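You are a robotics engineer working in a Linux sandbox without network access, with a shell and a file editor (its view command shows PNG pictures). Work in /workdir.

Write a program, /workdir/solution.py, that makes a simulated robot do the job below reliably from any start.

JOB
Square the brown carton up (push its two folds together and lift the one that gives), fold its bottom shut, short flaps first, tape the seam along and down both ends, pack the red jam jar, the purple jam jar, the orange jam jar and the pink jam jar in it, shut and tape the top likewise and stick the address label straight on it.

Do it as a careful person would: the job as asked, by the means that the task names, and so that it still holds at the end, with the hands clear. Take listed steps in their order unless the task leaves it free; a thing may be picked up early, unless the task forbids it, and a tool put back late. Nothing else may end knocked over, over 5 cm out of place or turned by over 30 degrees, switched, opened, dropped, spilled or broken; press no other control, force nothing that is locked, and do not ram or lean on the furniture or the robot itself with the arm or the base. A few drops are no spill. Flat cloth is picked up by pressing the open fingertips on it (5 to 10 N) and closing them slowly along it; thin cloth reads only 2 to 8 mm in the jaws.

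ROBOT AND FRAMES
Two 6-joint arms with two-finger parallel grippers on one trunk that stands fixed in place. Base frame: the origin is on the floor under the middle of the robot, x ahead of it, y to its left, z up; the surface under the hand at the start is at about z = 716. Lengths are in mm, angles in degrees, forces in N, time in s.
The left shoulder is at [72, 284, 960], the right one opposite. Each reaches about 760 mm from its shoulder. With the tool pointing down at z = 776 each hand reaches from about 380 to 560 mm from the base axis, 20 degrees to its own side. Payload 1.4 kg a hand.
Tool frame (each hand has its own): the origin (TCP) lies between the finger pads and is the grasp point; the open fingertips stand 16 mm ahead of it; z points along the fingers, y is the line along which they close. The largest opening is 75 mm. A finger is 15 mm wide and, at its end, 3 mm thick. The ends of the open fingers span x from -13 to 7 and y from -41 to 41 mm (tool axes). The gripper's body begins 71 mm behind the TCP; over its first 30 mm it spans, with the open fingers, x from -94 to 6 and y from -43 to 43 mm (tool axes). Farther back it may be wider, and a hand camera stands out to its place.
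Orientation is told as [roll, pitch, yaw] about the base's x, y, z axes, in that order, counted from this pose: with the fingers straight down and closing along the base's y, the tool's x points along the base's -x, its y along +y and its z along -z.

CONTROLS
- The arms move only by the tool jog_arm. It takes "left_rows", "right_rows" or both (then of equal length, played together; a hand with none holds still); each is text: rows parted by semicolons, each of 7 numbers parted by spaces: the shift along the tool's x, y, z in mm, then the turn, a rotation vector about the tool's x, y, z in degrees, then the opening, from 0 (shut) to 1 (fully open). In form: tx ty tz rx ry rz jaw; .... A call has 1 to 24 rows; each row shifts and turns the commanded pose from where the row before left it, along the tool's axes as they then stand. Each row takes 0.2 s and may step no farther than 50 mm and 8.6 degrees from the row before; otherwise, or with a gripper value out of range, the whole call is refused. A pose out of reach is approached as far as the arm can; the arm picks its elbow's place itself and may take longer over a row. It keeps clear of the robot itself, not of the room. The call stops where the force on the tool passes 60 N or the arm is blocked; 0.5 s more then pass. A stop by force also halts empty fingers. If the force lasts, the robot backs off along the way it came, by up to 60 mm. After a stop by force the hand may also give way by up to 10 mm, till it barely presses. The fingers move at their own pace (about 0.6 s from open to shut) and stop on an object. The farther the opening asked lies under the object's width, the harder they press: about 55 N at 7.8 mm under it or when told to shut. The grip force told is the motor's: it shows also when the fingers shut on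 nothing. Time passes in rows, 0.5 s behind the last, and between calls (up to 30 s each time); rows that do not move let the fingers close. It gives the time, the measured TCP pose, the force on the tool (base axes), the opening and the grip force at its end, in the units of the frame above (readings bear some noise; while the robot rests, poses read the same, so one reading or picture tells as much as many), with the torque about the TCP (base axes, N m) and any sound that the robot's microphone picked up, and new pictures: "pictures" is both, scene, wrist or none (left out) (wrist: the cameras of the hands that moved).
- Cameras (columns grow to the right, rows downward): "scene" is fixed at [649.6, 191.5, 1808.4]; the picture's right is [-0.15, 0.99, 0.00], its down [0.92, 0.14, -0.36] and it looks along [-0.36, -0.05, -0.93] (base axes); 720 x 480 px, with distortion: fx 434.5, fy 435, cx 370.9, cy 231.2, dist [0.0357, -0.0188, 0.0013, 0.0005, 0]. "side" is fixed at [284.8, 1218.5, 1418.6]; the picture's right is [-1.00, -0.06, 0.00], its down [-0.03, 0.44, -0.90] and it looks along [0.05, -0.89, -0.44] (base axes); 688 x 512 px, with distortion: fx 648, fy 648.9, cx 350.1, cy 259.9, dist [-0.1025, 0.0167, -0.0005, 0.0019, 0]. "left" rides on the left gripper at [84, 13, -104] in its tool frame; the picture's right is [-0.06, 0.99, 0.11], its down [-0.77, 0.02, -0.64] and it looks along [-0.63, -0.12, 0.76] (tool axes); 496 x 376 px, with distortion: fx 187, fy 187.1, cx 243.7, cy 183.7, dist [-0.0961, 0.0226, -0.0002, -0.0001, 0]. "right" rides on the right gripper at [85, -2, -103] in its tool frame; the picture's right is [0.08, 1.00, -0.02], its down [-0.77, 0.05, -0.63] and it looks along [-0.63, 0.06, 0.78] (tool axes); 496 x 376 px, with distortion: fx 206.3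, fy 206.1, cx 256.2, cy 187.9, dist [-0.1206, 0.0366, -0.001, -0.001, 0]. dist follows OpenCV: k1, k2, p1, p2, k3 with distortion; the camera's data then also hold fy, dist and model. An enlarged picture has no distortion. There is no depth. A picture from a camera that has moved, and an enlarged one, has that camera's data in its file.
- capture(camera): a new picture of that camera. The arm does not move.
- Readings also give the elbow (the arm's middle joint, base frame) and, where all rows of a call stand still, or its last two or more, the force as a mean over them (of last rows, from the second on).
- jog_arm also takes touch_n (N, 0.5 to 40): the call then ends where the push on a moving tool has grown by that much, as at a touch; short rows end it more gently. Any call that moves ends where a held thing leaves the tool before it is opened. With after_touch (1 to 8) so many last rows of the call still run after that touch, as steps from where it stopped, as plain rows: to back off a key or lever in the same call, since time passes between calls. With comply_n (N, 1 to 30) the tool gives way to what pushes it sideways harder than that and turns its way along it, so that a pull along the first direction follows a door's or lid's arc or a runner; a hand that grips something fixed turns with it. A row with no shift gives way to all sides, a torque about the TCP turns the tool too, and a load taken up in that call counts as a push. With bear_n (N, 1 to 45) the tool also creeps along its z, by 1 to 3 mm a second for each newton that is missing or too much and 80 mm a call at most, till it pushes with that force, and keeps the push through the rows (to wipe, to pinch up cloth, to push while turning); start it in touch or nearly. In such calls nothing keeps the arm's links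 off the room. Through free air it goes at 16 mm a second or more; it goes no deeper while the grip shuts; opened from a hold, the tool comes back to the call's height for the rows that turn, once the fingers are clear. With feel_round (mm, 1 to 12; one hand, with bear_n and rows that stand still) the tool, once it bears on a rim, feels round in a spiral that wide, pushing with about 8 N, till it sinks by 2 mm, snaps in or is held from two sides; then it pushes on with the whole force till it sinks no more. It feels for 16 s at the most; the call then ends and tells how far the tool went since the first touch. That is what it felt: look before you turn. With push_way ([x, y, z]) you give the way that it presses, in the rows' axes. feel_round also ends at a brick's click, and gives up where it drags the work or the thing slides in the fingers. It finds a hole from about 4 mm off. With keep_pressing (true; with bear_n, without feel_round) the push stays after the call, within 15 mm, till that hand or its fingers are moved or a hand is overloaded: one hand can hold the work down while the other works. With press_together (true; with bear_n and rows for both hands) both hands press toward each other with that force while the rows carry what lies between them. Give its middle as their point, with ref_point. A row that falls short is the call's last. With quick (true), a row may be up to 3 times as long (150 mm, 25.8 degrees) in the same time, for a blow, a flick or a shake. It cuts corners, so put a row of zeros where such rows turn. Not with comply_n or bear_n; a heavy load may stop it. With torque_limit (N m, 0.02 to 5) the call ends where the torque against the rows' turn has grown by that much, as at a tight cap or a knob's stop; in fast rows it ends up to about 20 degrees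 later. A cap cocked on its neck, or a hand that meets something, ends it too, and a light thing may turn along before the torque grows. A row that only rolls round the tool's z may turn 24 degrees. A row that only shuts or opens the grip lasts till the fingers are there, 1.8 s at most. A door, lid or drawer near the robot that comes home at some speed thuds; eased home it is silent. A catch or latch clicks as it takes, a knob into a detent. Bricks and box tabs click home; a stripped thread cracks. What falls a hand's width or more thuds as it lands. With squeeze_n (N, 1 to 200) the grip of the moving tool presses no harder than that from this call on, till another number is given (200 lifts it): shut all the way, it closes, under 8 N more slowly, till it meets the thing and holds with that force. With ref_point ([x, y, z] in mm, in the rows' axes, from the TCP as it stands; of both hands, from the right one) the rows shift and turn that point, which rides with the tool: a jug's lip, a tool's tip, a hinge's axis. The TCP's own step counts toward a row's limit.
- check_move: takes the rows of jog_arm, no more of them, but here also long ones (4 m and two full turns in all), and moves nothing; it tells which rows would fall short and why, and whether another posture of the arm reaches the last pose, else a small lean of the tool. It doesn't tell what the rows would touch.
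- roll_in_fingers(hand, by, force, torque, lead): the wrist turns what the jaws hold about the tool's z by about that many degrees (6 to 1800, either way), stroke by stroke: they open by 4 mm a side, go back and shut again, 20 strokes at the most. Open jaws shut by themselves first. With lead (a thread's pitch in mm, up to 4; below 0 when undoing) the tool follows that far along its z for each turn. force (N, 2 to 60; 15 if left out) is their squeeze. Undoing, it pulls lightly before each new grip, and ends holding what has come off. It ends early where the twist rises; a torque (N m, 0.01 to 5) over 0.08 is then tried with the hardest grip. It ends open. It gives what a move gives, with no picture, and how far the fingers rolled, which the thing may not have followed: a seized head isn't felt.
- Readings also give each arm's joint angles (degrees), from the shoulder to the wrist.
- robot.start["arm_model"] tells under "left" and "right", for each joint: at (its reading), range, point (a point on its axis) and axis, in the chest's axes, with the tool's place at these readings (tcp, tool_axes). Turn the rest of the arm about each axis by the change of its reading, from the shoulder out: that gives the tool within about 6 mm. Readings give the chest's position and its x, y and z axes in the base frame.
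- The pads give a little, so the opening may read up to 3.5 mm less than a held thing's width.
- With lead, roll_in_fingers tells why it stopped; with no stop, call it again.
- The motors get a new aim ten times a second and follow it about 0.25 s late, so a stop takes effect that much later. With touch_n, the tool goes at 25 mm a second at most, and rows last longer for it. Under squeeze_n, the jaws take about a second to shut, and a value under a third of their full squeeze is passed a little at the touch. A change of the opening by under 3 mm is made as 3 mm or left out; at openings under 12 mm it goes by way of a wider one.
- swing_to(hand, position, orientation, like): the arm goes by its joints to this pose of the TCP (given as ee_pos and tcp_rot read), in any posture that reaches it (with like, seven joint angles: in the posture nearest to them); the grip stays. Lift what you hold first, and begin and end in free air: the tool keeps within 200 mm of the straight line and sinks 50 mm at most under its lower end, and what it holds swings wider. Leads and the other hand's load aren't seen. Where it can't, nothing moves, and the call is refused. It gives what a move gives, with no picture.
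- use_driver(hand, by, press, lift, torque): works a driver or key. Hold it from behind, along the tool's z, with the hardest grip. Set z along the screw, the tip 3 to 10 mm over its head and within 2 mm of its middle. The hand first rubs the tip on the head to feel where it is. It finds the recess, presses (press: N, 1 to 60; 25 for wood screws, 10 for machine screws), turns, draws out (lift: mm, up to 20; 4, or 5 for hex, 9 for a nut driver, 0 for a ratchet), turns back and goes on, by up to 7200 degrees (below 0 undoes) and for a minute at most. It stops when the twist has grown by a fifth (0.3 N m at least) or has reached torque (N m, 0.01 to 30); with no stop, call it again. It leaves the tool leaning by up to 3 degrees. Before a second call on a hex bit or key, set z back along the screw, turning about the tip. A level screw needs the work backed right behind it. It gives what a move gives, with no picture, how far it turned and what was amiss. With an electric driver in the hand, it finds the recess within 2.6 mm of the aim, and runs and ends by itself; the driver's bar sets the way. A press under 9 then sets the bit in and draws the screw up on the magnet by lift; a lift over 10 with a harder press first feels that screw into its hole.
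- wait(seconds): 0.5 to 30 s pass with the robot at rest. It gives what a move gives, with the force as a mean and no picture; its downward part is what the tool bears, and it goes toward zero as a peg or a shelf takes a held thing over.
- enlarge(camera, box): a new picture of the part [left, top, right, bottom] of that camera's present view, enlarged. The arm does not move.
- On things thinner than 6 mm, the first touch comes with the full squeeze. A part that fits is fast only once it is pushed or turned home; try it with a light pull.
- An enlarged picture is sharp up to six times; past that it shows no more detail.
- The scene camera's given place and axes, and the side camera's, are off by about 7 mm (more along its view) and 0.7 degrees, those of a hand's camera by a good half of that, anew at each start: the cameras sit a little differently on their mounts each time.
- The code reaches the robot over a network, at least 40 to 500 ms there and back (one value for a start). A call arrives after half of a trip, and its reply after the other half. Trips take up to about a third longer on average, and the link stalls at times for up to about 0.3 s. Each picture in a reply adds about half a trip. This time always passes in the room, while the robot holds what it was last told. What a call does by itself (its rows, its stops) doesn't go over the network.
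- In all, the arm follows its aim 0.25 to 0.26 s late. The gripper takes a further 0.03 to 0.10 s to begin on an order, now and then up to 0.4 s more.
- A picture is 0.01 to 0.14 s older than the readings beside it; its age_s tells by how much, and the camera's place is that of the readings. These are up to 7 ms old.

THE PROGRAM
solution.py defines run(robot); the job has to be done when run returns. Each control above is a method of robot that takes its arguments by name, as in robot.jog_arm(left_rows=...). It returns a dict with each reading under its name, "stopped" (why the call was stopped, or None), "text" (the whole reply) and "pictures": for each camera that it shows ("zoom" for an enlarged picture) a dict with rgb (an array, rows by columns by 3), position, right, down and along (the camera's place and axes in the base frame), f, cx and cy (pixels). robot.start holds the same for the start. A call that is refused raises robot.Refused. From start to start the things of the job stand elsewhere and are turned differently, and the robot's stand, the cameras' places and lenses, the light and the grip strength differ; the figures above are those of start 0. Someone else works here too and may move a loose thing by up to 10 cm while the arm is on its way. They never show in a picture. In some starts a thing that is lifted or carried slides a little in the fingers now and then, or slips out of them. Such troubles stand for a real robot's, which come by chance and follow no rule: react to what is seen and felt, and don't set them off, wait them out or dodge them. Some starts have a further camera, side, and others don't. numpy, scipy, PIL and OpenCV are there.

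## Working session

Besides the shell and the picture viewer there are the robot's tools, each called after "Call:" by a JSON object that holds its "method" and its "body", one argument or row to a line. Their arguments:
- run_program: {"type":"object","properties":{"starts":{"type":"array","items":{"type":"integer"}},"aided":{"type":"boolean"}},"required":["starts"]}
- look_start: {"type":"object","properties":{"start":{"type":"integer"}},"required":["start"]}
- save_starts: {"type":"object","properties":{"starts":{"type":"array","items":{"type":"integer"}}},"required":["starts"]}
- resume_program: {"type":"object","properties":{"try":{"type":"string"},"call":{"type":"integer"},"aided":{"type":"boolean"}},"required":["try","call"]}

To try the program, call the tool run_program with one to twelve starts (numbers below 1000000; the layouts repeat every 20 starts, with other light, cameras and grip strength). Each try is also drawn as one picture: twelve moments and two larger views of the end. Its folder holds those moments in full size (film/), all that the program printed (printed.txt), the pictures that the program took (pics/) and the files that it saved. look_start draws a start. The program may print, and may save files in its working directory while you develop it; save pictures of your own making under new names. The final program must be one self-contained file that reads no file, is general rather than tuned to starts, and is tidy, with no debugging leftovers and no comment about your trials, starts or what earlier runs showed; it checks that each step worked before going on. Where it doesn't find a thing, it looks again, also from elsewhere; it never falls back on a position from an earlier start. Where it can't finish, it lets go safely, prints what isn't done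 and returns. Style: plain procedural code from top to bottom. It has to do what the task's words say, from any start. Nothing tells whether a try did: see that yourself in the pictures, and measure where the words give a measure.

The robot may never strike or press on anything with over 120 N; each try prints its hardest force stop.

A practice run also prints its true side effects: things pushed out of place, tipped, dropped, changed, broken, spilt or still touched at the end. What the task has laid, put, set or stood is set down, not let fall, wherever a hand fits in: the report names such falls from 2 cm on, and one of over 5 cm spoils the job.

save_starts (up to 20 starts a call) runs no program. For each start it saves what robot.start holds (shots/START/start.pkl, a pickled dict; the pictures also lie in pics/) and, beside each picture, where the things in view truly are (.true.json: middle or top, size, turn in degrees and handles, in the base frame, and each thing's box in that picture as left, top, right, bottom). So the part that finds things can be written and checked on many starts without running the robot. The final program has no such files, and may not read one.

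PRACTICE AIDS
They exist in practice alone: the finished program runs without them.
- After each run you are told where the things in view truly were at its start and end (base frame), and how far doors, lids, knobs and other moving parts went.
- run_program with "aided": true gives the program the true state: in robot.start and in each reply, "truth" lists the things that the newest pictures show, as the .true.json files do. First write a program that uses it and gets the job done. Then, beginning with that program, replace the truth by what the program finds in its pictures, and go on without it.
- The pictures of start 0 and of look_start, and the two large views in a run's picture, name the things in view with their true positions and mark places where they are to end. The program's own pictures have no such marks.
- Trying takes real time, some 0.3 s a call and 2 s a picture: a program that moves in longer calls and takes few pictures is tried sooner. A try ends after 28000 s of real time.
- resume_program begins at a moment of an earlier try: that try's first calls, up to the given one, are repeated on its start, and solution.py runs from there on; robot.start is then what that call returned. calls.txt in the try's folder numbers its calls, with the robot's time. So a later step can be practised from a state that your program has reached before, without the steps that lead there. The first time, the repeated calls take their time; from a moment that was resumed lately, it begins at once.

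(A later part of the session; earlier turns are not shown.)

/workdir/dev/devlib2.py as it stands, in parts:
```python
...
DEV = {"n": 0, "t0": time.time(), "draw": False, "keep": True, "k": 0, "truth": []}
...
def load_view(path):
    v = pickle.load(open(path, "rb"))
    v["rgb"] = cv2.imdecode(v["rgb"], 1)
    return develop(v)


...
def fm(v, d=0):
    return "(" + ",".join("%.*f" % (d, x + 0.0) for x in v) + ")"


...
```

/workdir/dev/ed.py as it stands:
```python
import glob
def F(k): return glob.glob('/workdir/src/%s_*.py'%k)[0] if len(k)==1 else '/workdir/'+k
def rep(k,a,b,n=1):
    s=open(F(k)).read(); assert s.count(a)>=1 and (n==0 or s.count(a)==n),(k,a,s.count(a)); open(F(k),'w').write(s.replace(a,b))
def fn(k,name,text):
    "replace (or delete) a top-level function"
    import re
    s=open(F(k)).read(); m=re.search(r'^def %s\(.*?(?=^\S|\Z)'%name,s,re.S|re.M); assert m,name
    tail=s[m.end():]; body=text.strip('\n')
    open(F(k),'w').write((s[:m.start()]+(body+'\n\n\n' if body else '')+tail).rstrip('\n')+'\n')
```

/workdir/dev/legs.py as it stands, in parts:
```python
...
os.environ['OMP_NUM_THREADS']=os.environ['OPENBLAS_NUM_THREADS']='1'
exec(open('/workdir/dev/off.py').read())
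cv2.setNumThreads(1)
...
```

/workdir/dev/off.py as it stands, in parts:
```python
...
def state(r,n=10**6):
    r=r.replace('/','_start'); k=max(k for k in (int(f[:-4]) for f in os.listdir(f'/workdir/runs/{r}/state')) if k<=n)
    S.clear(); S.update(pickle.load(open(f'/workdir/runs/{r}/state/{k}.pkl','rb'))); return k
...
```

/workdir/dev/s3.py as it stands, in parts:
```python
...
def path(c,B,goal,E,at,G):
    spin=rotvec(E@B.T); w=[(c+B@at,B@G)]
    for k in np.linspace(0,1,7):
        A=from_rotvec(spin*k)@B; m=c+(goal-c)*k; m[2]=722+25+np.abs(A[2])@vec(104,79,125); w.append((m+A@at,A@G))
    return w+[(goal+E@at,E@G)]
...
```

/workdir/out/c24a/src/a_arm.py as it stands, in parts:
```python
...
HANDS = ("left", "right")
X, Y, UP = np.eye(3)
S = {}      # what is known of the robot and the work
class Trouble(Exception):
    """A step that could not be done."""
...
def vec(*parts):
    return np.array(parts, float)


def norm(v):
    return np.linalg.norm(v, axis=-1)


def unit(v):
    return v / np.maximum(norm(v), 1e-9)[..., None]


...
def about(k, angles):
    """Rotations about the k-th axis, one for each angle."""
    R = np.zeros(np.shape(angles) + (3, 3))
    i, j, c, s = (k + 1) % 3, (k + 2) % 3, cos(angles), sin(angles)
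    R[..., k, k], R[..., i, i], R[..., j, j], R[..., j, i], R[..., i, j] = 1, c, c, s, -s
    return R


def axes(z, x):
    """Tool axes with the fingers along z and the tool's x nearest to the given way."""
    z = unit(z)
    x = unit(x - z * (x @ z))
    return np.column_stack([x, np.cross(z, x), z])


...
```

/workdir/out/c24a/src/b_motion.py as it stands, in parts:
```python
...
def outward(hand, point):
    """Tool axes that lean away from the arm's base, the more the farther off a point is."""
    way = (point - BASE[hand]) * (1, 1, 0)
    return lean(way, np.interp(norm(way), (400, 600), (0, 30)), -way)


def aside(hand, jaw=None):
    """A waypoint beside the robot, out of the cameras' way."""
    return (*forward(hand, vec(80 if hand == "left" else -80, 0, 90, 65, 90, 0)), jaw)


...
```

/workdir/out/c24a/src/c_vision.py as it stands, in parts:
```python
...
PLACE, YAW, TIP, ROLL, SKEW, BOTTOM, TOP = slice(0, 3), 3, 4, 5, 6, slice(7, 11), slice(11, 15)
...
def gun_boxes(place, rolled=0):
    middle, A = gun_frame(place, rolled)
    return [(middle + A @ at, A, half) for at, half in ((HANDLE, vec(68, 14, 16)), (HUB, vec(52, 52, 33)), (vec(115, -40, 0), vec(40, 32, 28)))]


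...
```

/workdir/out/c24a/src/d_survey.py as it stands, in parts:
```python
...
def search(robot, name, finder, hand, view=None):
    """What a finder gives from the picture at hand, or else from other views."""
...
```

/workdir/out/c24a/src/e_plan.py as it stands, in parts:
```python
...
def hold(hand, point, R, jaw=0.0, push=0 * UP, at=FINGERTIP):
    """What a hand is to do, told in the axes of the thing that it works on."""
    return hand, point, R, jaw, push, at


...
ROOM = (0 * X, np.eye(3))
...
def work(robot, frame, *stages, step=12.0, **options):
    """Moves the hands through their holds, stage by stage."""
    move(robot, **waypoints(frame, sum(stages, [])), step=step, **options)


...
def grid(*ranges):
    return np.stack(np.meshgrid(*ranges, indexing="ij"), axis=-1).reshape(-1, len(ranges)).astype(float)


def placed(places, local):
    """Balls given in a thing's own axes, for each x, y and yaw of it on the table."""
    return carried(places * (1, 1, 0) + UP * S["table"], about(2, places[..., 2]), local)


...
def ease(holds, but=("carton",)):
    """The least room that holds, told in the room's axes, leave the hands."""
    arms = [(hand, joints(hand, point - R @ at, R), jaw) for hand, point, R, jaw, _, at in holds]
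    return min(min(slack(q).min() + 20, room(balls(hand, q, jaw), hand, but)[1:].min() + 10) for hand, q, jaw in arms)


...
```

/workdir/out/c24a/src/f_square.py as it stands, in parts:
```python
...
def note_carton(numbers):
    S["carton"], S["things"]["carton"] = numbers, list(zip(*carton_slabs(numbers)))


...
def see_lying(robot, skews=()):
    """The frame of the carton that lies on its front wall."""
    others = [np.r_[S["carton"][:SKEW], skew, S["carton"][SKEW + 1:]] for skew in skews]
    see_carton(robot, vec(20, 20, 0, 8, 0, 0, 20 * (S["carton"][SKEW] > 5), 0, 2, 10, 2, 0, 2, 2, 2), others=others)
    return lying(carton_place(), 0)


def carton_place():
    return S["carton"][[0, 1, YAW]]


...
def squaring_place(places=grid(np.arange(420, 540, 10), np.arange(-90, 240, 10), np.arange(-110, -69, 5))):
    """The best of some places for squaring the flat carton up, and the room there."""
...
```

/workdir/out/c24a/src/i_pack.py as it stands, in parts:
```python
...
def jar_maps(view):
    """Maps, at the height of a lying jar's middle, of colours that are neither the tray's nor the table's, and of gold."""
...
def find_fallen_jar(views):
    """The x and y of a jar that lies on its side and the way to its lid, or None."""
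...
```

View /workdir/out/a.png

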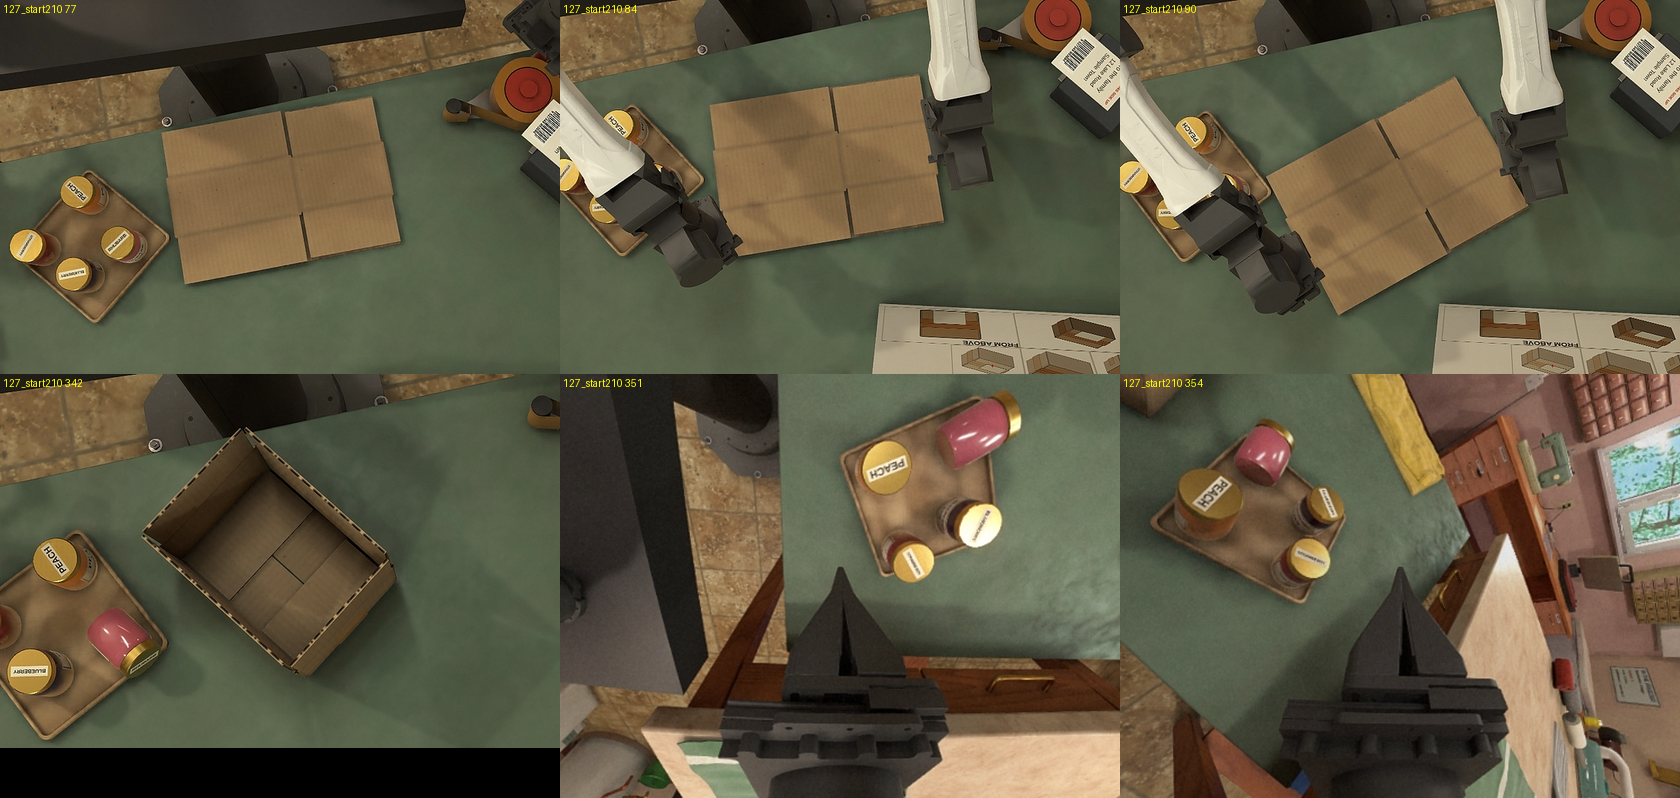

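```bash
cd /workdir && python3 - <<'E'
exec(open('dev/ed.py').read())
fn('f','fold_holders','''
def fold_holders(place, y, spin, squeeze=0.0, out=0.0, up=0.0, onward=vec(0, 0, 0)):
    """The fingertips against the two folds of the flat carton at a place, told in the room's axes. A spin turns the right hand's camera aside."""
    points, ahead = placed(np.array([place, place + onward / 10]), np.array([(-106 - out, y, up, 0), (256 + out, y, up, 0)]))[..., :3]
    pushes = squeeze * (unit(points[::-1] - points) - 0.4 * UP) + 4 * (ahead - points) / (norm(ahead - points)[:, None] + 2)
    return [hold(hand, point, outward(hand, point) @ about(2, angle), 0.0, push) for hand, point, push, angle in zip(HANDS, points, pushes, (0, spin))]
''')
fn('f','slide_flat','''
def slide_flat(robot):
    """Slides the flat carton between the hands to where both can work on it, in a bow if the straight way is too narrow."""
    def way(bow):
        return np.linspace(carton_place(), aim, 6) + bow * np.outer((0, 0.8, 1, 1, 0.6, 0), Y)

    def stages(option):
        bow, spin, out, y = option
        return [fold_holders(place, y, spin, 0, wide) for place, wide in zip(way(bow), (out, 5, 5, 5, 5, out))]

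    goal, most = squaring_place()
    aim = goal
    log("flat goal", fm(goal), round(most))  #DEV
    for _ in range(4):
        if squaring_place(carton_place()[None])[1] > min(most - 5, 15):
            return
        bow, spin, out, y = easiest(grid((0, 20), (0, 35, -35), (18, 11, 5), (25, 0, 50, -25, 75, -50, 95)), stages, 19)
        log("y", y, out, bow, spin, [round(ease(stage)) for stage in stages((bow, spin, out, y))])  #DEV
        reach(robot, ROOM, fold_holders(carton_place(), y, spin, 0, out, 60))
        see_lying(robot)
        places = way(bow)
        work(robot, ROOM, *[fold_holders(places[0], y, spin, *stage) for stage in ((0, out, 30), (0, out, -2), (5, 0, 0))],
             *[fold_holders(place, y, spin, 5, onward=onward) for place, onward in zip(places, 5 * np.gradient(places, axis=0))],
             *[fold_holders(aim, y, spin, *stage) for stage in ((5, 0, 0), (0, out, 0), (0, out, 60))], step=10)
        note_carton(np.r_[goal[:2], S["carton"][2], goal[2], S["carton"][TIP:]])
        see_lying(robot)
        aim = goal + np.clip(aim - goal + 0.7 * (goal - carton_place()), (-30, -30, -8), (30, 30, 8))
    if squaring_place(carton_place()[None])[1] < min(most - 12, 5):
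        raise Trouble("the carton does not slide")
''')
fn('e','easiest','''
def easiest(options, stages_of, enough=25, but=("carton",)):
    """The first option whose stages leave the hands enough room, or else most."""
    rooms = []
    for option in options:
        rooms.append(ease(sum(stages_of(option), []), but))
        if rooms[-1] >= enough:
            break
    return options[np.argmax(rooms)]
''')
E
grep -n "easiest(\|fold_holders(" src/*.py dev/*.py | grep -v "^src/f_" | cut -c1-200
cat > /tmp/t.py <<'E'
exec(open('/workdir/dev/off.py').read())
import time
class Stop(Exception): pass
def reach(*a,**k): raise Stop
o=[]
def log(*a): o.append(' '.join(map(str,a)))
for f in sorted(glob.glob('/workdir/runs/12[457]_start*/log.txt')+glob.glob('/workdir/runs/119_start17*/log.txt')):
    r=f.split('/')[-2].replace('_start','/'); t=open(f).read(); m=re.search(r'\[(\d+)\] (y .*)',t)
    if not m: continue
    state(r,int(m.group(1))); o.clear()
    if 'gun' not in S['things']: S['things']['gun']=gun_boxes(S['park'])
    try: slide_flat(None)
    except Stop: pass
    print(r,m.group(2),'=>',o[-1])
print('----')
state('127/210',354)
views=[load_view(f) for f in sorted(glob.glob('/workdir/runs/127_start210/views/3[45]*')) if 342<=int(os.path.basename(f)[:3])<=354]
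o.clear(); print(len(views),find_fallen_jar(views),o)
ms=[jar_maps(v) for v in views]
i,j=int((440-60)/4),int((-150+720)/4)
im=np.vstack([np.hstack([m[k][i-35:i+35,j-35:j+35] for m in ms]+[DEV['maps'][k][i-35:i+35,j-35:j+35]*1.0]) for k in (0,1)])
cv2.imwrite('/workdir/out/a.png',cv2.resize((im*127+128).astype(np.uint8),None,fx=3,fy=3,interpolation=0))
E
python3 /tmp/t.py
```

```text
src/e_plan.py:142:def easiest(options, stages_of, enough=25, but=("carton",)):
src/g_fold.py:99:    grasps = [(hand, end, easiest(SLANTS, lambda slant: [moved(at, flap_pinch(hand, end, slant, 0.8, skew)) for at in (frame, goal)]))
src/h_tape.py:77:    around = easiest([with_jaw(around, jaw) for jaw in (1.0, 0.85, 0.7)], lambda holds: [moved(frame, holds)], 22, ("gun",))
src/h_tape.py:132:    *option, sway = easiest(options, lambda option: from_the_top(frame, grasp(*option)), 10, ())
src/i_pack.py:115:    option = easiest(grid((42, 35, 28, 21, 5, -15), (1, -1), (3, -12, 16)), lambda option: [moved(frame, shifted(grasp(*option), rise * UP)) for rise in (0, 80)], 12)
119/170 y -50.0 18.0 [25, 22, 22] => y -50.0 18.0 0.0 0.0 [25, 42, 34, 31, 27, 22]
119/171 y 25.0 18.0 [64, 57, 57] => y 25.0 18.0 0.0 0.0 [64, 60, 57, 59, 59, 57]
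119/173 y 50.0 18.0 [21, 19, 40] => y 25.0 18.0 0.0 0.0 [28, 24, 27, 33, 40, 32]
124/134 y 25.0 18.0 [45, 53, 49] => y 25.0 18.0 0.0 0.0 [45, 54, 54, 52, 51, 49]
124/135 y 25.0 18.0 [37, 40, 43] => y 25.0 18.0 0.0 0.0 [37, 39, 40, 41, 42, 43]
124/161 y 50.0 18.0 [19, 58, 56] => y 75.0 18.0 0.0 0.0 [25, 52, 55, 56, 56, 52]
124/162 y 25.0 18.0 [31, 34, 34] => y 25.0 18.0 0.0 0.0 [31, 53, 44, 34, 33, 34]
124/163 y 75.0 18.0 [24, 61, 40] => y 75.0 18.0 0.0 0.0 [24, 57, 61, 58, 49, 40]
124/164 y 25.0 18.0 [60, 57, 55] => y 25.0 18.0 0.0 0.0 [60, 68, 61, 59, 58, 55]
124/165 y 25.0 18.0 [43, 29, 19] => y 0.0 18.0 0.0 0.0 [56, 59, 55, 49, 40, 24]
124/166 y 75.0 5.0 [13, 47, 34] => y 95.0 5.0 0.0 -35.0 [14, 20, 21, 18, 27, 19]
124/167 y 25.0 18.0 [36, 54, 55] => y 25.0 18.0 0.0 0.0 [36, 53, 57, 58, 58, 55]
124/169 y -50.0 18.0 [22, 25, 44] => y -50.0 18.0 0.0 0.0 [22, 33, 32, 37, 45, 44]
124/172 y 25.0 18.0 [28, 54, 50] => y 25.0 18.0 0.0 0.0 [28, 51, 54, 53, 52, 50]
125/136 y 25.0 18.0 [35, 36, 55] => y 25.0 18.0 0.0 0.0 [35, 45, 44, 53, 55, 55]
125/137 y 25.0 18.0 [20, 47, 49] => y 25.0 18.0 0.0 0.0 [20, 49, 56, 55, 53, 49]
125/138 y 25.0 18.0 [52, 31, 47] => y 25.0 18.0 0.0 0.0 [52, 53, 44, 37, 40, 47]
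125/139 y -50.0 18.0 [19, 31, 40] => y -50.0 18.0 0.0 0.0 [19, 33, 40, 43, 46, 40]
125/163 y 75.0 18.0 [23, 61, 40] => y 75.0 18.0 0.0 0.0 [23, 57, 61, 59, 49, 40]
125/172 y 25.0 18.0 [28, 53, 50] => y 25.0 18.0 0.0 0.0 [28, 51, 54, 53, 52, 50]
125/180 y 95.0 18.0 [30, 46, 36] => y 95.0 18.0 0.0 0.0 [30, 59, 51, 44, 39, 36]
125/183 y 75.0 18.0 [24, 54, 52] => y 75.0 18.0 0.0 0.0 [24, 34, 60, 57, 58, 52]
125/190 y -50.0 18.0 [24, 22, 19] => y -50.0 11.0 0.0 0.0 [25, 41, 33, 29, 24, 25]
125/191 y 25.0 18.0 [65, 58, 57] => y 25.0 18.0 0.0 0.0 [65, 61, 58, 59, 59, 57]
125/192 y 25.0 18.0 [33, 54, 48] => y 25.0 18.0 0.0 0.0 [33, 55, 55, 54, 52, 48]
125/193 y 25.0 18.0 [26, 58, 50] => y 25.0 18.0 0.0 0.0 [26, 44, 59, 58, 58, 50]
127/163 y 75.0 18.0 [24, 61, 40] => y 75.0 18.0 0.0 0.0 [24, 57, 61, 59, 49, 40]
127/174 y 25.0 18.0 [42, 52, 48] => y 25.0 18.0 0.0 0.0 [42, 54, 54, 52, 50, 48]
127/175 y 25.0 18.0 [36, 39, 42] => y 25.0 18.0 0.0 0.0 [36, 38, 39, 40, 41, 42]
127/176 y 25.0 18.0 [37, 33, 56] => y 25.0 18.0 0.0 0.0 [37, 42, 41, 51, 56, 56]
127/177 y 25.0 18.0 [21, 47, 49] => y 25.0 18.0 0.0 0.0 [21, 49, 56, 54, 53, 49]
127/178 y 25.0 18.0 [53, 30, 47] => y 25.0 18.0 0.0 0.0 [53, 53, 44, 37, 40, 47]
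127/179 y -50.0 18.0 [19, 27, 31] => y -50.0 18.0 0.0 0.0 [19, 31, 36, 38, 40, 31]
127/181 y 50.0 18.0 [20, 58, 57] => y 50.0 18.0 0.0 0.0 [20, 50, 57, 58, 58, 57]
127/182 y 25.0 18.0 [27, 34, 33] => y 25.0 18.0 0.0 0.0 [27, 53, 43, 33, 32, 33]
127/191 y 25.0 18.0 [64, 58, 56] => y 25.0 18.0 0.0 0.0 [64, 61, 58, 58, 59, 56]
127/193 y 25.0 18.0 [26, 58, 50] => y 25.0 18.0 0.0 0.0 [26, 44, 59, 58, 58, 50]
127/210 y -25.0 18.0 [26, 9, 8] => y -50.0 18.0 20.0 -35.0 [24, 39, 26, 24, 28, 21]
----
7 None ['fallen 0.00 (60,-720,174) 0']
```

View /workdir/out/a.png

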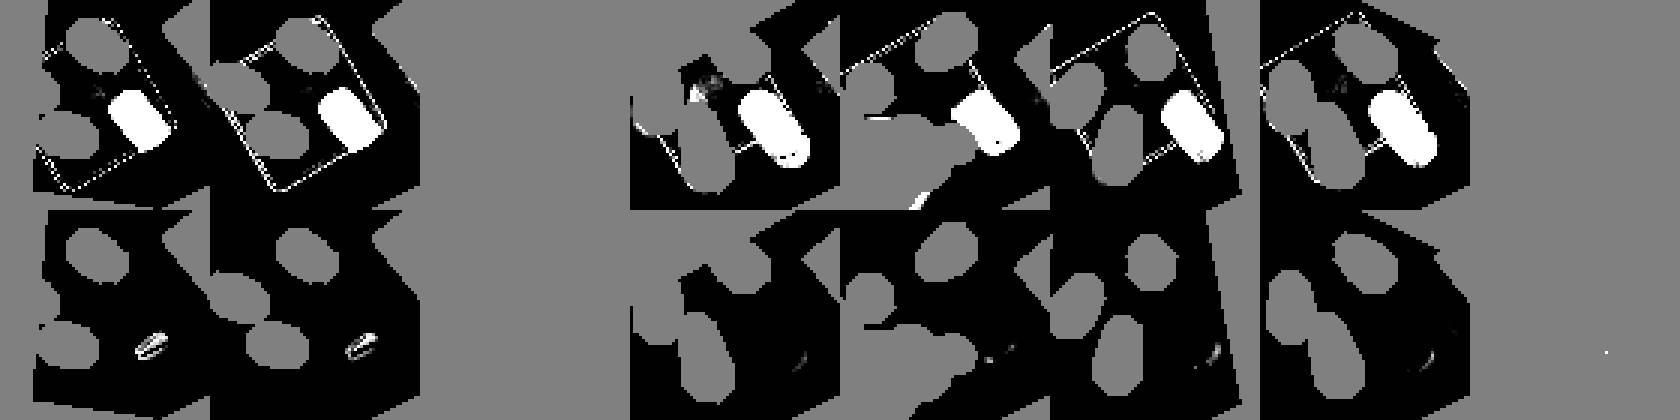

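```bash
cd /workdir && cat /tmp/t.py && grep -n "def " src/i_pack.py && sed -n '/def gold/,/^def pick_up_fallen/p' src/i_pack.py | head -150
```

```text
exec(open('/workdir/dev/off.py').read())
import time
class Stop(Exception): pass
def reach(*a,**k): raise Stop
o=[]
def log(*a): o.append(' '.join(map(str,a)))
for f in sorted(glob.glob('/workdir/runs/12[457]_start*/log.txt')+glob.glob('/workdir/runs/119_start17*/log.txt')):
    r=f.split('/')[-2].replace('_start','/'); t=open(f).read(); m=re.search(r'\[(\d+)\] (y .*)',t)
    if not m: continue
    state(r,int(m.group(1))); o.clear()
    if 'gun' not in S['things']: S['things']['gun']=gun_boxes(S['park'])
    try: slide_flat(None)
    except Stop: pass
    print(r,m.group(2),'=>',o[-1])
print('----')
state('127/210',354)
views=[load_view(f) for f in sorted(glob.glob('/workdir/runs/127_start210/views/3[45]*')) if 342<=int(os.path.basename(f)[:3])<=354]
o.clear(); print(len(views),find_fallen_jar(views),o)
ms=[jar_maps(v) for v in views]
i,j=int((440-60)/4),int((-150+720)/4)
im=np.vstack([np.hstack([m[k][i-35:i+35,j-35:j+35] for m in ms]+[DEV['maps'][k][i-35:i+35,j-35:j+35]*1.0]) for k in (0,1)])
cv2.imwrite('/workdir/out/a.png',cv2.resize((im*127+128).astype(np.uint8),None,fx=3,fy=3,interpolation=0))
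10:def jam_samples(view, lids, lid):
19:def first_jar(robot, lids, colours):
21:    def mismatch(order):
36:def jar_grasp(lid):
38:    def merit(option):
48:def take_jar(robot, colours):
79:def jar_maps(view):
81:    def foreign(hues):
92:def find_fallen_jar(views):
108:def stand_jar_up(robot, place):
111:    def grasp(slant, side, along):
139:def pick_up_fallen(robot, count):
155:def pack_jar(robot, colour):
163:    def lowered(height, jaw=0.0):
168:    def locate(robot):
```

```bash
cd /workdir && diff -r out/c24a src 2>/dev/null | head -150; ls out/c24a; wc -l src/*.py
```

```text
Only in src: a_arm.py
Only in src: b_motion.py
Only in src: c_vision.py
Only in src: d_survey.py
Only in src: e_plan.py
Only in src: f_square.py
Only in src: g_fold.py
Only in src: h_tape.py
Only in src: i_pack.py
Only in src: j_label.py
Only in src: k_job.py
Only in out/c24a: solution.py
Only in out/c24a: src
solution.py
src
   202 src/a_arm.py
   325 src/b_motion.py
   475 src/c_vision.py
   171 src/d_survey.py
   149 src/e_plan.py
   181 src/f_square.py
   403 src/g_fold.py
   318 src/h_tape.py
   186 src/i_pack.py
   124 src/j_label.py
   122 src/k_job.py
  2656 total
```

```bash
cd /workdir && cat src/i_pack.py; diff -r out/c24a/src src
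```

```text
# ---------------------------------------------------------------- packing the jars

JAMS = {"red": (1.05, 0.2, -0.8), "purple": (0.4, -0.1, -0.9), "orange": (0.7, 0.85, -0.4), "pink": (0.85, -0.1, -0.3)}
SLOTS = {"red": (46, 36), "purple": (46, -36), "orange": (-46, 36), "pink": (-46, -36)}
ON_LID = vec(-2, 0, -3)


def jam_samples(view, lids, lid):
    """The colours that a picture shows of a jar's side, between its lid and its paper band."""
    toward = atan(*(view["eye"] - lid[:3])[1::-1]) + np.linspace(-45, 45, 9)
    points = lid[:3] + lid[3] * np.array([(1.08 * cos(angle), 1.08 * sin(angle), -down) for angle in toward for down in (0.75, 0.9, 1.05)])
    nearer = jar_boxes([one for one in lids if norm(one[:3] - view["eye"]) < norm(lid[:3] - view["eye"])])
    seen = in_sight(view, points) & ~pierced(view, points, joined(disc(lid[:3] - 10 * UP, lid[3] + 3), carton_slabs(S["carton"]), *[slab(*box) for box in nearer]))
    return sample(view["hues"], project(view, points[None]))[0][seen]


def first_jar(robot, lids, colours):
    """The lid of the jar with the first of the colours. One jam that stays hidden is told from the others."""
    def mismatch(order):
        return sum(norm(np.median(samples[k], axis=0) - JAMS[colour]) ** 2 for k, colour in zip(order, colours) if len(samples[k]) >= 12)

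    if len(lids) == 1:
        return lids[0]
    views = []
    for unseen, count in enumerate((3, 6)):
        views += close_views(robot, "right", np.array(lids)[:, :3] - 20 * UP, (0.5, 0.7), count)
        samples = [np.vstack([jam_samples(view, lids, lid) for view in views]) for lid in lids]
        if sum(len(some) < 12 for some in samples) <= unseen:
            log("jams", *[fm(lid[:2]) + fm(np.median(k, axis=0) * 100) + str(len(k)) for lid, k in zip(lids, samples) if len(k)], fm(sorted(map(mismatch, itertools.permutations(range(len(lids)))))[:2], 2))  #DEV
            return lids[min(itertools.permutations(range(len(lids))), key=mismatch)[0]]
    raise Trouble("the jams' colours cannot be seen")


def jar_grasp(lid):
    """The tool's axes for taking a jar by its lid, as upright as the reach and the neighbours allow."""
    def merit(option):
        R = about(2, option[0]) @ about(1, option[1]) @ about(0, option[2]) @ DOWN_POSE
        least = ease([hold("right", lid[:3] + UP * rise, R, 1.0, at=ON_LID) for rise in (0, 28)], ())
        return min(least, 16) + min(least, 24) / 4 - norm(option[1:]) / 2 - abs(wrap(option[0])) / 100, R

    best = max(grid(np.arange(-180, 180, 12), (0, 5, -5, 10, -10, 16, -16), (0, 6, -6)), key=lambda option: merit(option)[0])
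    log("grasp", fm(best), "%.0f" % merit(best)[0])  #DEV
    return merit(best)[1]


def take_jar(robot, colours):
    """Takes the jar of the first of the colours that are left, and gives its height."""
    for _ in range(4):
        lids = see_jars(robot, overview(robot), len(colours))
        lid = first_jar(robot, lids, colours)
        others = jar_boxes([one for one in lids if one is not lid])
        S["things"]["jars"] = others
        R = jar_grasp(lid)
        S["things"]["jars"] = jar_boxes(lids)
        swing(robot, watching("left", carton_frame()[0], 40), tip("right", lid[:3] + 55 * UP, R, 1.0))
        again = find_lids(look(robot, "right"), lid, 45, lid[2] - S["table"], lid[3] + np.arange(-0.5, 2.1, 0.5))
        if again and norm(again[0][:2] - lid[:2]) < 25:
            break
    else:
        raise Trouble("the jar does not stay in its place")
    # The hand's camera judges best across its view.
    lid[:2] += (R @ ((again[0] - lid)[:3] @ R * (0.5, 1, 0)))[:2]
    height, around = JAR_SHAPE * lid[3], [hold("right", lid[:3], R, 1.0, at=ON_LID)]
    home_in(robot, ROOM, shifted(around, 28 * UP))
    work(robot, ROOM, around, step=8)
    grip(robot, right=0.0)
    peek_jars(robot, "gripped")  #DEV
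    if abs(opening("right") - 2 * lid[3]) > 7:
        raise Trouble("the jar was missed")
    S["things"]["jars"] = others
    take_up(ROOM, [hold("right", lid[:3], R, at=ON_LID)], np.array([(*ON_LID - down * R[2], lid[3] + 4) for down in (22, height - 22)]), 1.4, -30 * R[2])
    work(robot, ROOM, [hold("right", lid[:3] + UP * rise, R, at=ON_LID) for rise in (28, 98)])
    work(robot, ROOM, [hold("right", lid[:3] + 100 * UP + from_beam("right"), R, at=ON_LID)])
    return ON_LID - height * R[2]


def jar_maps(view):
    """Maps, at the height of a lying jar's middle, of colours that are neither the tray's nor the table's, and of gold."""
    def foreign(hues):
        return np.minimum(norm((hues - tray)[..., :2]), norm(hues[..., :2])) * 4 - 0.4

    points = table_grid(MAP_X, MAP_Y, 30)
    known = joined(*[slab(*box) for name, boxes in S["things"].items() if name != "tray" for box in boxes])
    free = (S["on table"] > -12) & (norm(points - BASE["right"]) < 600) & in_sight(view, points) & ~covered(view, known, 1, 30)
    bare = free & (norm(points[..., :2] - S["tray"][:2]) < 90)
    tray = np.median(sample(view["hues"], project(view, points))[bare], axis=0) if bare.any() else 0 * X
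    return from_above(view, foreign, 30) * free, from_above(view, gold, 30) * free


def find_fallen_jar(views):
    """The x and y of a jar that lies on its side and the way to its lid, or None."""
    bodies, lids = np.swapaxes([jar_maps(view) for view in views], 0, 1)
    sights = (bodies != 0).sum(axis=0) + 0.3
    lid = (lids > 0).sum(axis=0) / sights > 0.32
    body = bodies.sum(axis=0) / sights * (cv2.blur(1.0 * lid, (41, 41)) > 0.003)
    DEV["maps"] = body, lid  #DEV
    score, (x, y, yaw) = best_match(body, lambda x, y: 3 * oblong(x, y, 68, 50) - oblong(x, y, 84, 66), np.arange(0, 180, 6), 56)
    offsets = table_grid(MAP_X - x, MAP_Y - y)[lid, :2]
    offsets = offsets[norm(offsets) < 46]
    log("fallen %.2f" % score, fm((x, y, yaw)), len(offsets))  #DEV
    if score > 0.45 and len(offsets) > 4:
        way = atan(*offsets.mean(axis=0)[::-1])
        return vec(x, y, way + wrap(yaw - way, 90))


def stand_jar_up(robot, place):
    """Takes a lying jar across its middle, tilts it nearly upright on a free spot and lets it settle.
    A jar so hemmed in that it can be taken only from straight above is first laid down there."""
    def grasp(slant, side, along):
        return [hold("right", along * X, lean(-X, slant, side * X), 1.0, at=vec(-2, 0, -1))]

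    frame = lying(place, floor_under(place) + 26)
    option = easiest(grid((42, 35, 28, 21, 5, -15), (1, -1), (3, -12, 16)), lambda option: [moved(frame, shifted(grasp(*option), rise * UP)) for rise in (0, 80)], 12)
    around = grasp(*option)
    reach(robot, frame, shifted(around, 80 * UP))
    home_in(robot, frame, shifted(around, 60 * UP))
    work(robot, frame, around, step=8)
    grip(robot, right=0.0)
    peek_jars(robot, "across %s" % option)  #DEV
    if not 42 < opening("right") < 60:
        raise Trouble("the fallen jar was missed")
    take_up(frame, with_jaw(around, 0.0), vec(0, 0, 0, 42)[None], 1.4, 0 * X)
    work(robot, frame, shifted(with_jaw(around, 0.0), 80 * UP))
    tilt = 45 + option[0] if option[0] > 20 else 0
    around = moved((UP * (34 * sin(tilt) + 25 * cos(tilt)), about(1, -tilt)), around)
    places = grid(*S["tray"][:2, None] + np.arange(-180, 181, 15), np.arange(-180, 180, 15))
    goal = lying(best_place(places, vec(-15, 0, -8, 42)[None], [around, shifted(around, 70 * UP)], leeway=0)[0], 0)
    log("goal", fm(goal[0]), fm(rotvec(goal[1])))  #DEV
    reach(robot, goal, shifted(with_jaw(around, 0.0), 70 * UP), step=22)
    work(robot, goal, with_jaw(around, 0.0), step=6)
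    let_loose("right")
    grip(robot, right=(opening("right") + 4) / 75)
    grip(robot, right=1.0)
    work(robot, goal, shifted(around, 70 * UP, 20))


def pick_up_fallen(robot, count):
    """Stands jars up till so many stand, or no more are seen to lie."""
    for _ in range(count):
        view = overview(robot)
        S["tray"] = search(robot, "tray", find_tray, "right", view)
        lids = find_jars(robot, view, count, 0.58)
        S["things"].update(tray=tray_boxes(S["tray"]), jars=jar_boxes(lids))
        if len(lids) == count:
            return
        middle = lying(S["tray"], 30)[0]
        place = find_fallen_jar([look(robot, "scene", middle, 380), *close_views(robot, "right", middle + grid((-130, 0, 130), (-130, 0, 130), [0]), (0.85, 1), 4)])
        if place is None:
            return
        stand_jar_up(robot, place)


def pack_jar(robot, colour):
    colours = list(JAMS)[list(JAMS).index(colour):]
    if S["failures"]:
        open_wide(robot)
        pick_up_fallen(robot, len(colours))
    foot = take_jar(robot, colours)
    slot = vec(*SLOTS[colour], 0)

    def lowered(height, jaw=0.0):
        """The jar over its slot; it passes the flaps' edges nearer to the middle."""
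        point = slot * np.interp(height, (105, 135), (1, 0.5)) + (height + 2 * CARD - ON_BOTTOM) * UP
        return [hold("right", point, axes(-UP, slot * Y), jaw, at=foot)]

    def locate(robot):
        return see_standing(robot, ("left",), free=())

    frame = approach(robot, locate(robot), lowered(192), locate)
    home_in(robot, frame, lowered(188))
    home_in(robot, frame, sum(map(lowered, np.linspace(165, 45, 5)), []), step=12)
    work(robot, frame, lowered(20), lowered(-2), step=8)
    peek_jars(robot, "in", frame)  #DEV
    if opening("right") < 35:
        raise Trouble("the jar was lost")
    let_loose("right")
    work(robot, frame, lowered(0))
    jaw = (opening("right") + 14) / 75
    grip(robot, right=jaw)
    work(robot, frame, *[lowered(height, jaw) for height in np.linspace(25, 160, 6)], step=15)
    peek_jars(robot, "out", frame)  #DEV
    middle, A = see_standing(robot, (), ("left",))
    lid = middle + A @ slot, 30, norm(foot - ON_LID) + 2 * CARD
    search(robot, "packed jar", lambda _, view: find_lids(view, *lid, clearness=0.38) or None, "right", look(robot, "right"))
diff -r out/c24a/src/e_plan.py src/e_plan.py
144c144,149
<     return max(options, key=lambda option: min(ease(sum(stages_of(option), []), but), enough))
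---
>     rooms = []
>     for option in options:
>         rooms.append(ease(sum(stages_of(option), []), but))
>         if rooms[-1] >= enough:
>             break
>     return options[np.argmax(rooms)]
diff -r out/c24a/src/f_square.py src/f_square.py
97,98c97,98
< def fold_holders(place, y, squeeze=0.0, out=0.0, up=0.0, onward=vec(0, 0, 0)):
<     """The fingertips against the two folds of the flat carton at a place, told in the room's axes."""
---
> def fold_holders(place, y, spin, squeeze=0.0, out=0.0, up=0.0, onward=vec(0, 0, 0)):
>     """The fingertips against the two folds of the flat carton at a place, told in the room's axes. A spin turns the right hand's camera aside."""
101c101
<     return [hold(hand, point, outward(hand, point), 0.0, push) for hand, point, push in zip(HANDS, points, pushes)]
---
>     return [hold(hand, point, outward(hand, point) @ about(2, angle), 0.0, push) for hand, point, push, angle in zip(HANDS, points, pushes, (0, spin))]
105c105,112
<     """Slides the flat carton between the hands to where both can work on it."""
---
>     """Slides the flat carton between the hands to where both can work on it, in a bow if the straight way is too narrow."""
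>     def way(bow):
>         return np.linspace(carton_place(), aim, 6) + bow * np.outer((0, 0.8, 1, 1, 0.6, 0), Y)
> 
>     def stages(option):
>         bow, spin, out, y = option
>         return [fold_holders(place, y, spin, 0, wide) for place, wide in zip(way(bow), (out, 5, 5, 5, 5, out))]
> 
112,115c119,121
<         out, y = easiest(grid((18, 11, 5), (25, 0, 50, -25, 75, -50, 95)),
<                          lambda option: [fold_holders(place, option[1], 0, option[0]) for place in np.linspace(carton_place(), aim, 3)], 18)
<         log("y", y, out, [round(ease(fold_holders(place, y, 0, out))) for place in np.linspace(carton_place(), goal, 3)])  #DEV
<         reach(robot, ROOM, fold_holders(carton_place(), y, 0, out, 60))
---
>         bow, spin, out, y = easiest(grid((0, 20), (0, 35, -35), (18, 11, 5), (25, 0, 50, -25, 75, -50, 95)), stages, 19)
>         log("y", y, out, bow, spin, [round(ease(stage)) for stage in stages((bow, spin, out, y))])  #DEV
>         reach(robot, ROOM, fold_holders(carton_place(), y, spin, 0, out, 60))
117,120c123,126
<         start = carton_place()
<         work(robot, ROOM, *[fold_holders(start, y, *stage) for stage in ((0, out, 30), (0, out, -2), (5, 0, 0))],
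<              *[fold_holders(place, y, 5, onward=aim - start) for place in np.linspace(start, aim, 6)],
<              *[fold_holders(aim, y, *stage) for stage in ((5, 0, 0), (0, out, 0), (0, out, 60))], step=10)
---
>         places = way(bow)
>         work(robot, ROOM, *[fold_holders(places[0], y, spin, *stage) for stage in ((0, out, 30), (0, out, -2), (5, 0, 0))],
>              *[fold_holders(place, y, spin, 5, onward=onward) for place, onward in zip(places, 5 * np.gradient(places, axis=0))],
>              *[fold_holders(aim, y, spin, *stage) for stage in ((5, 0, 0), (0, out, 0), (0, out, 60))], step=10)
```

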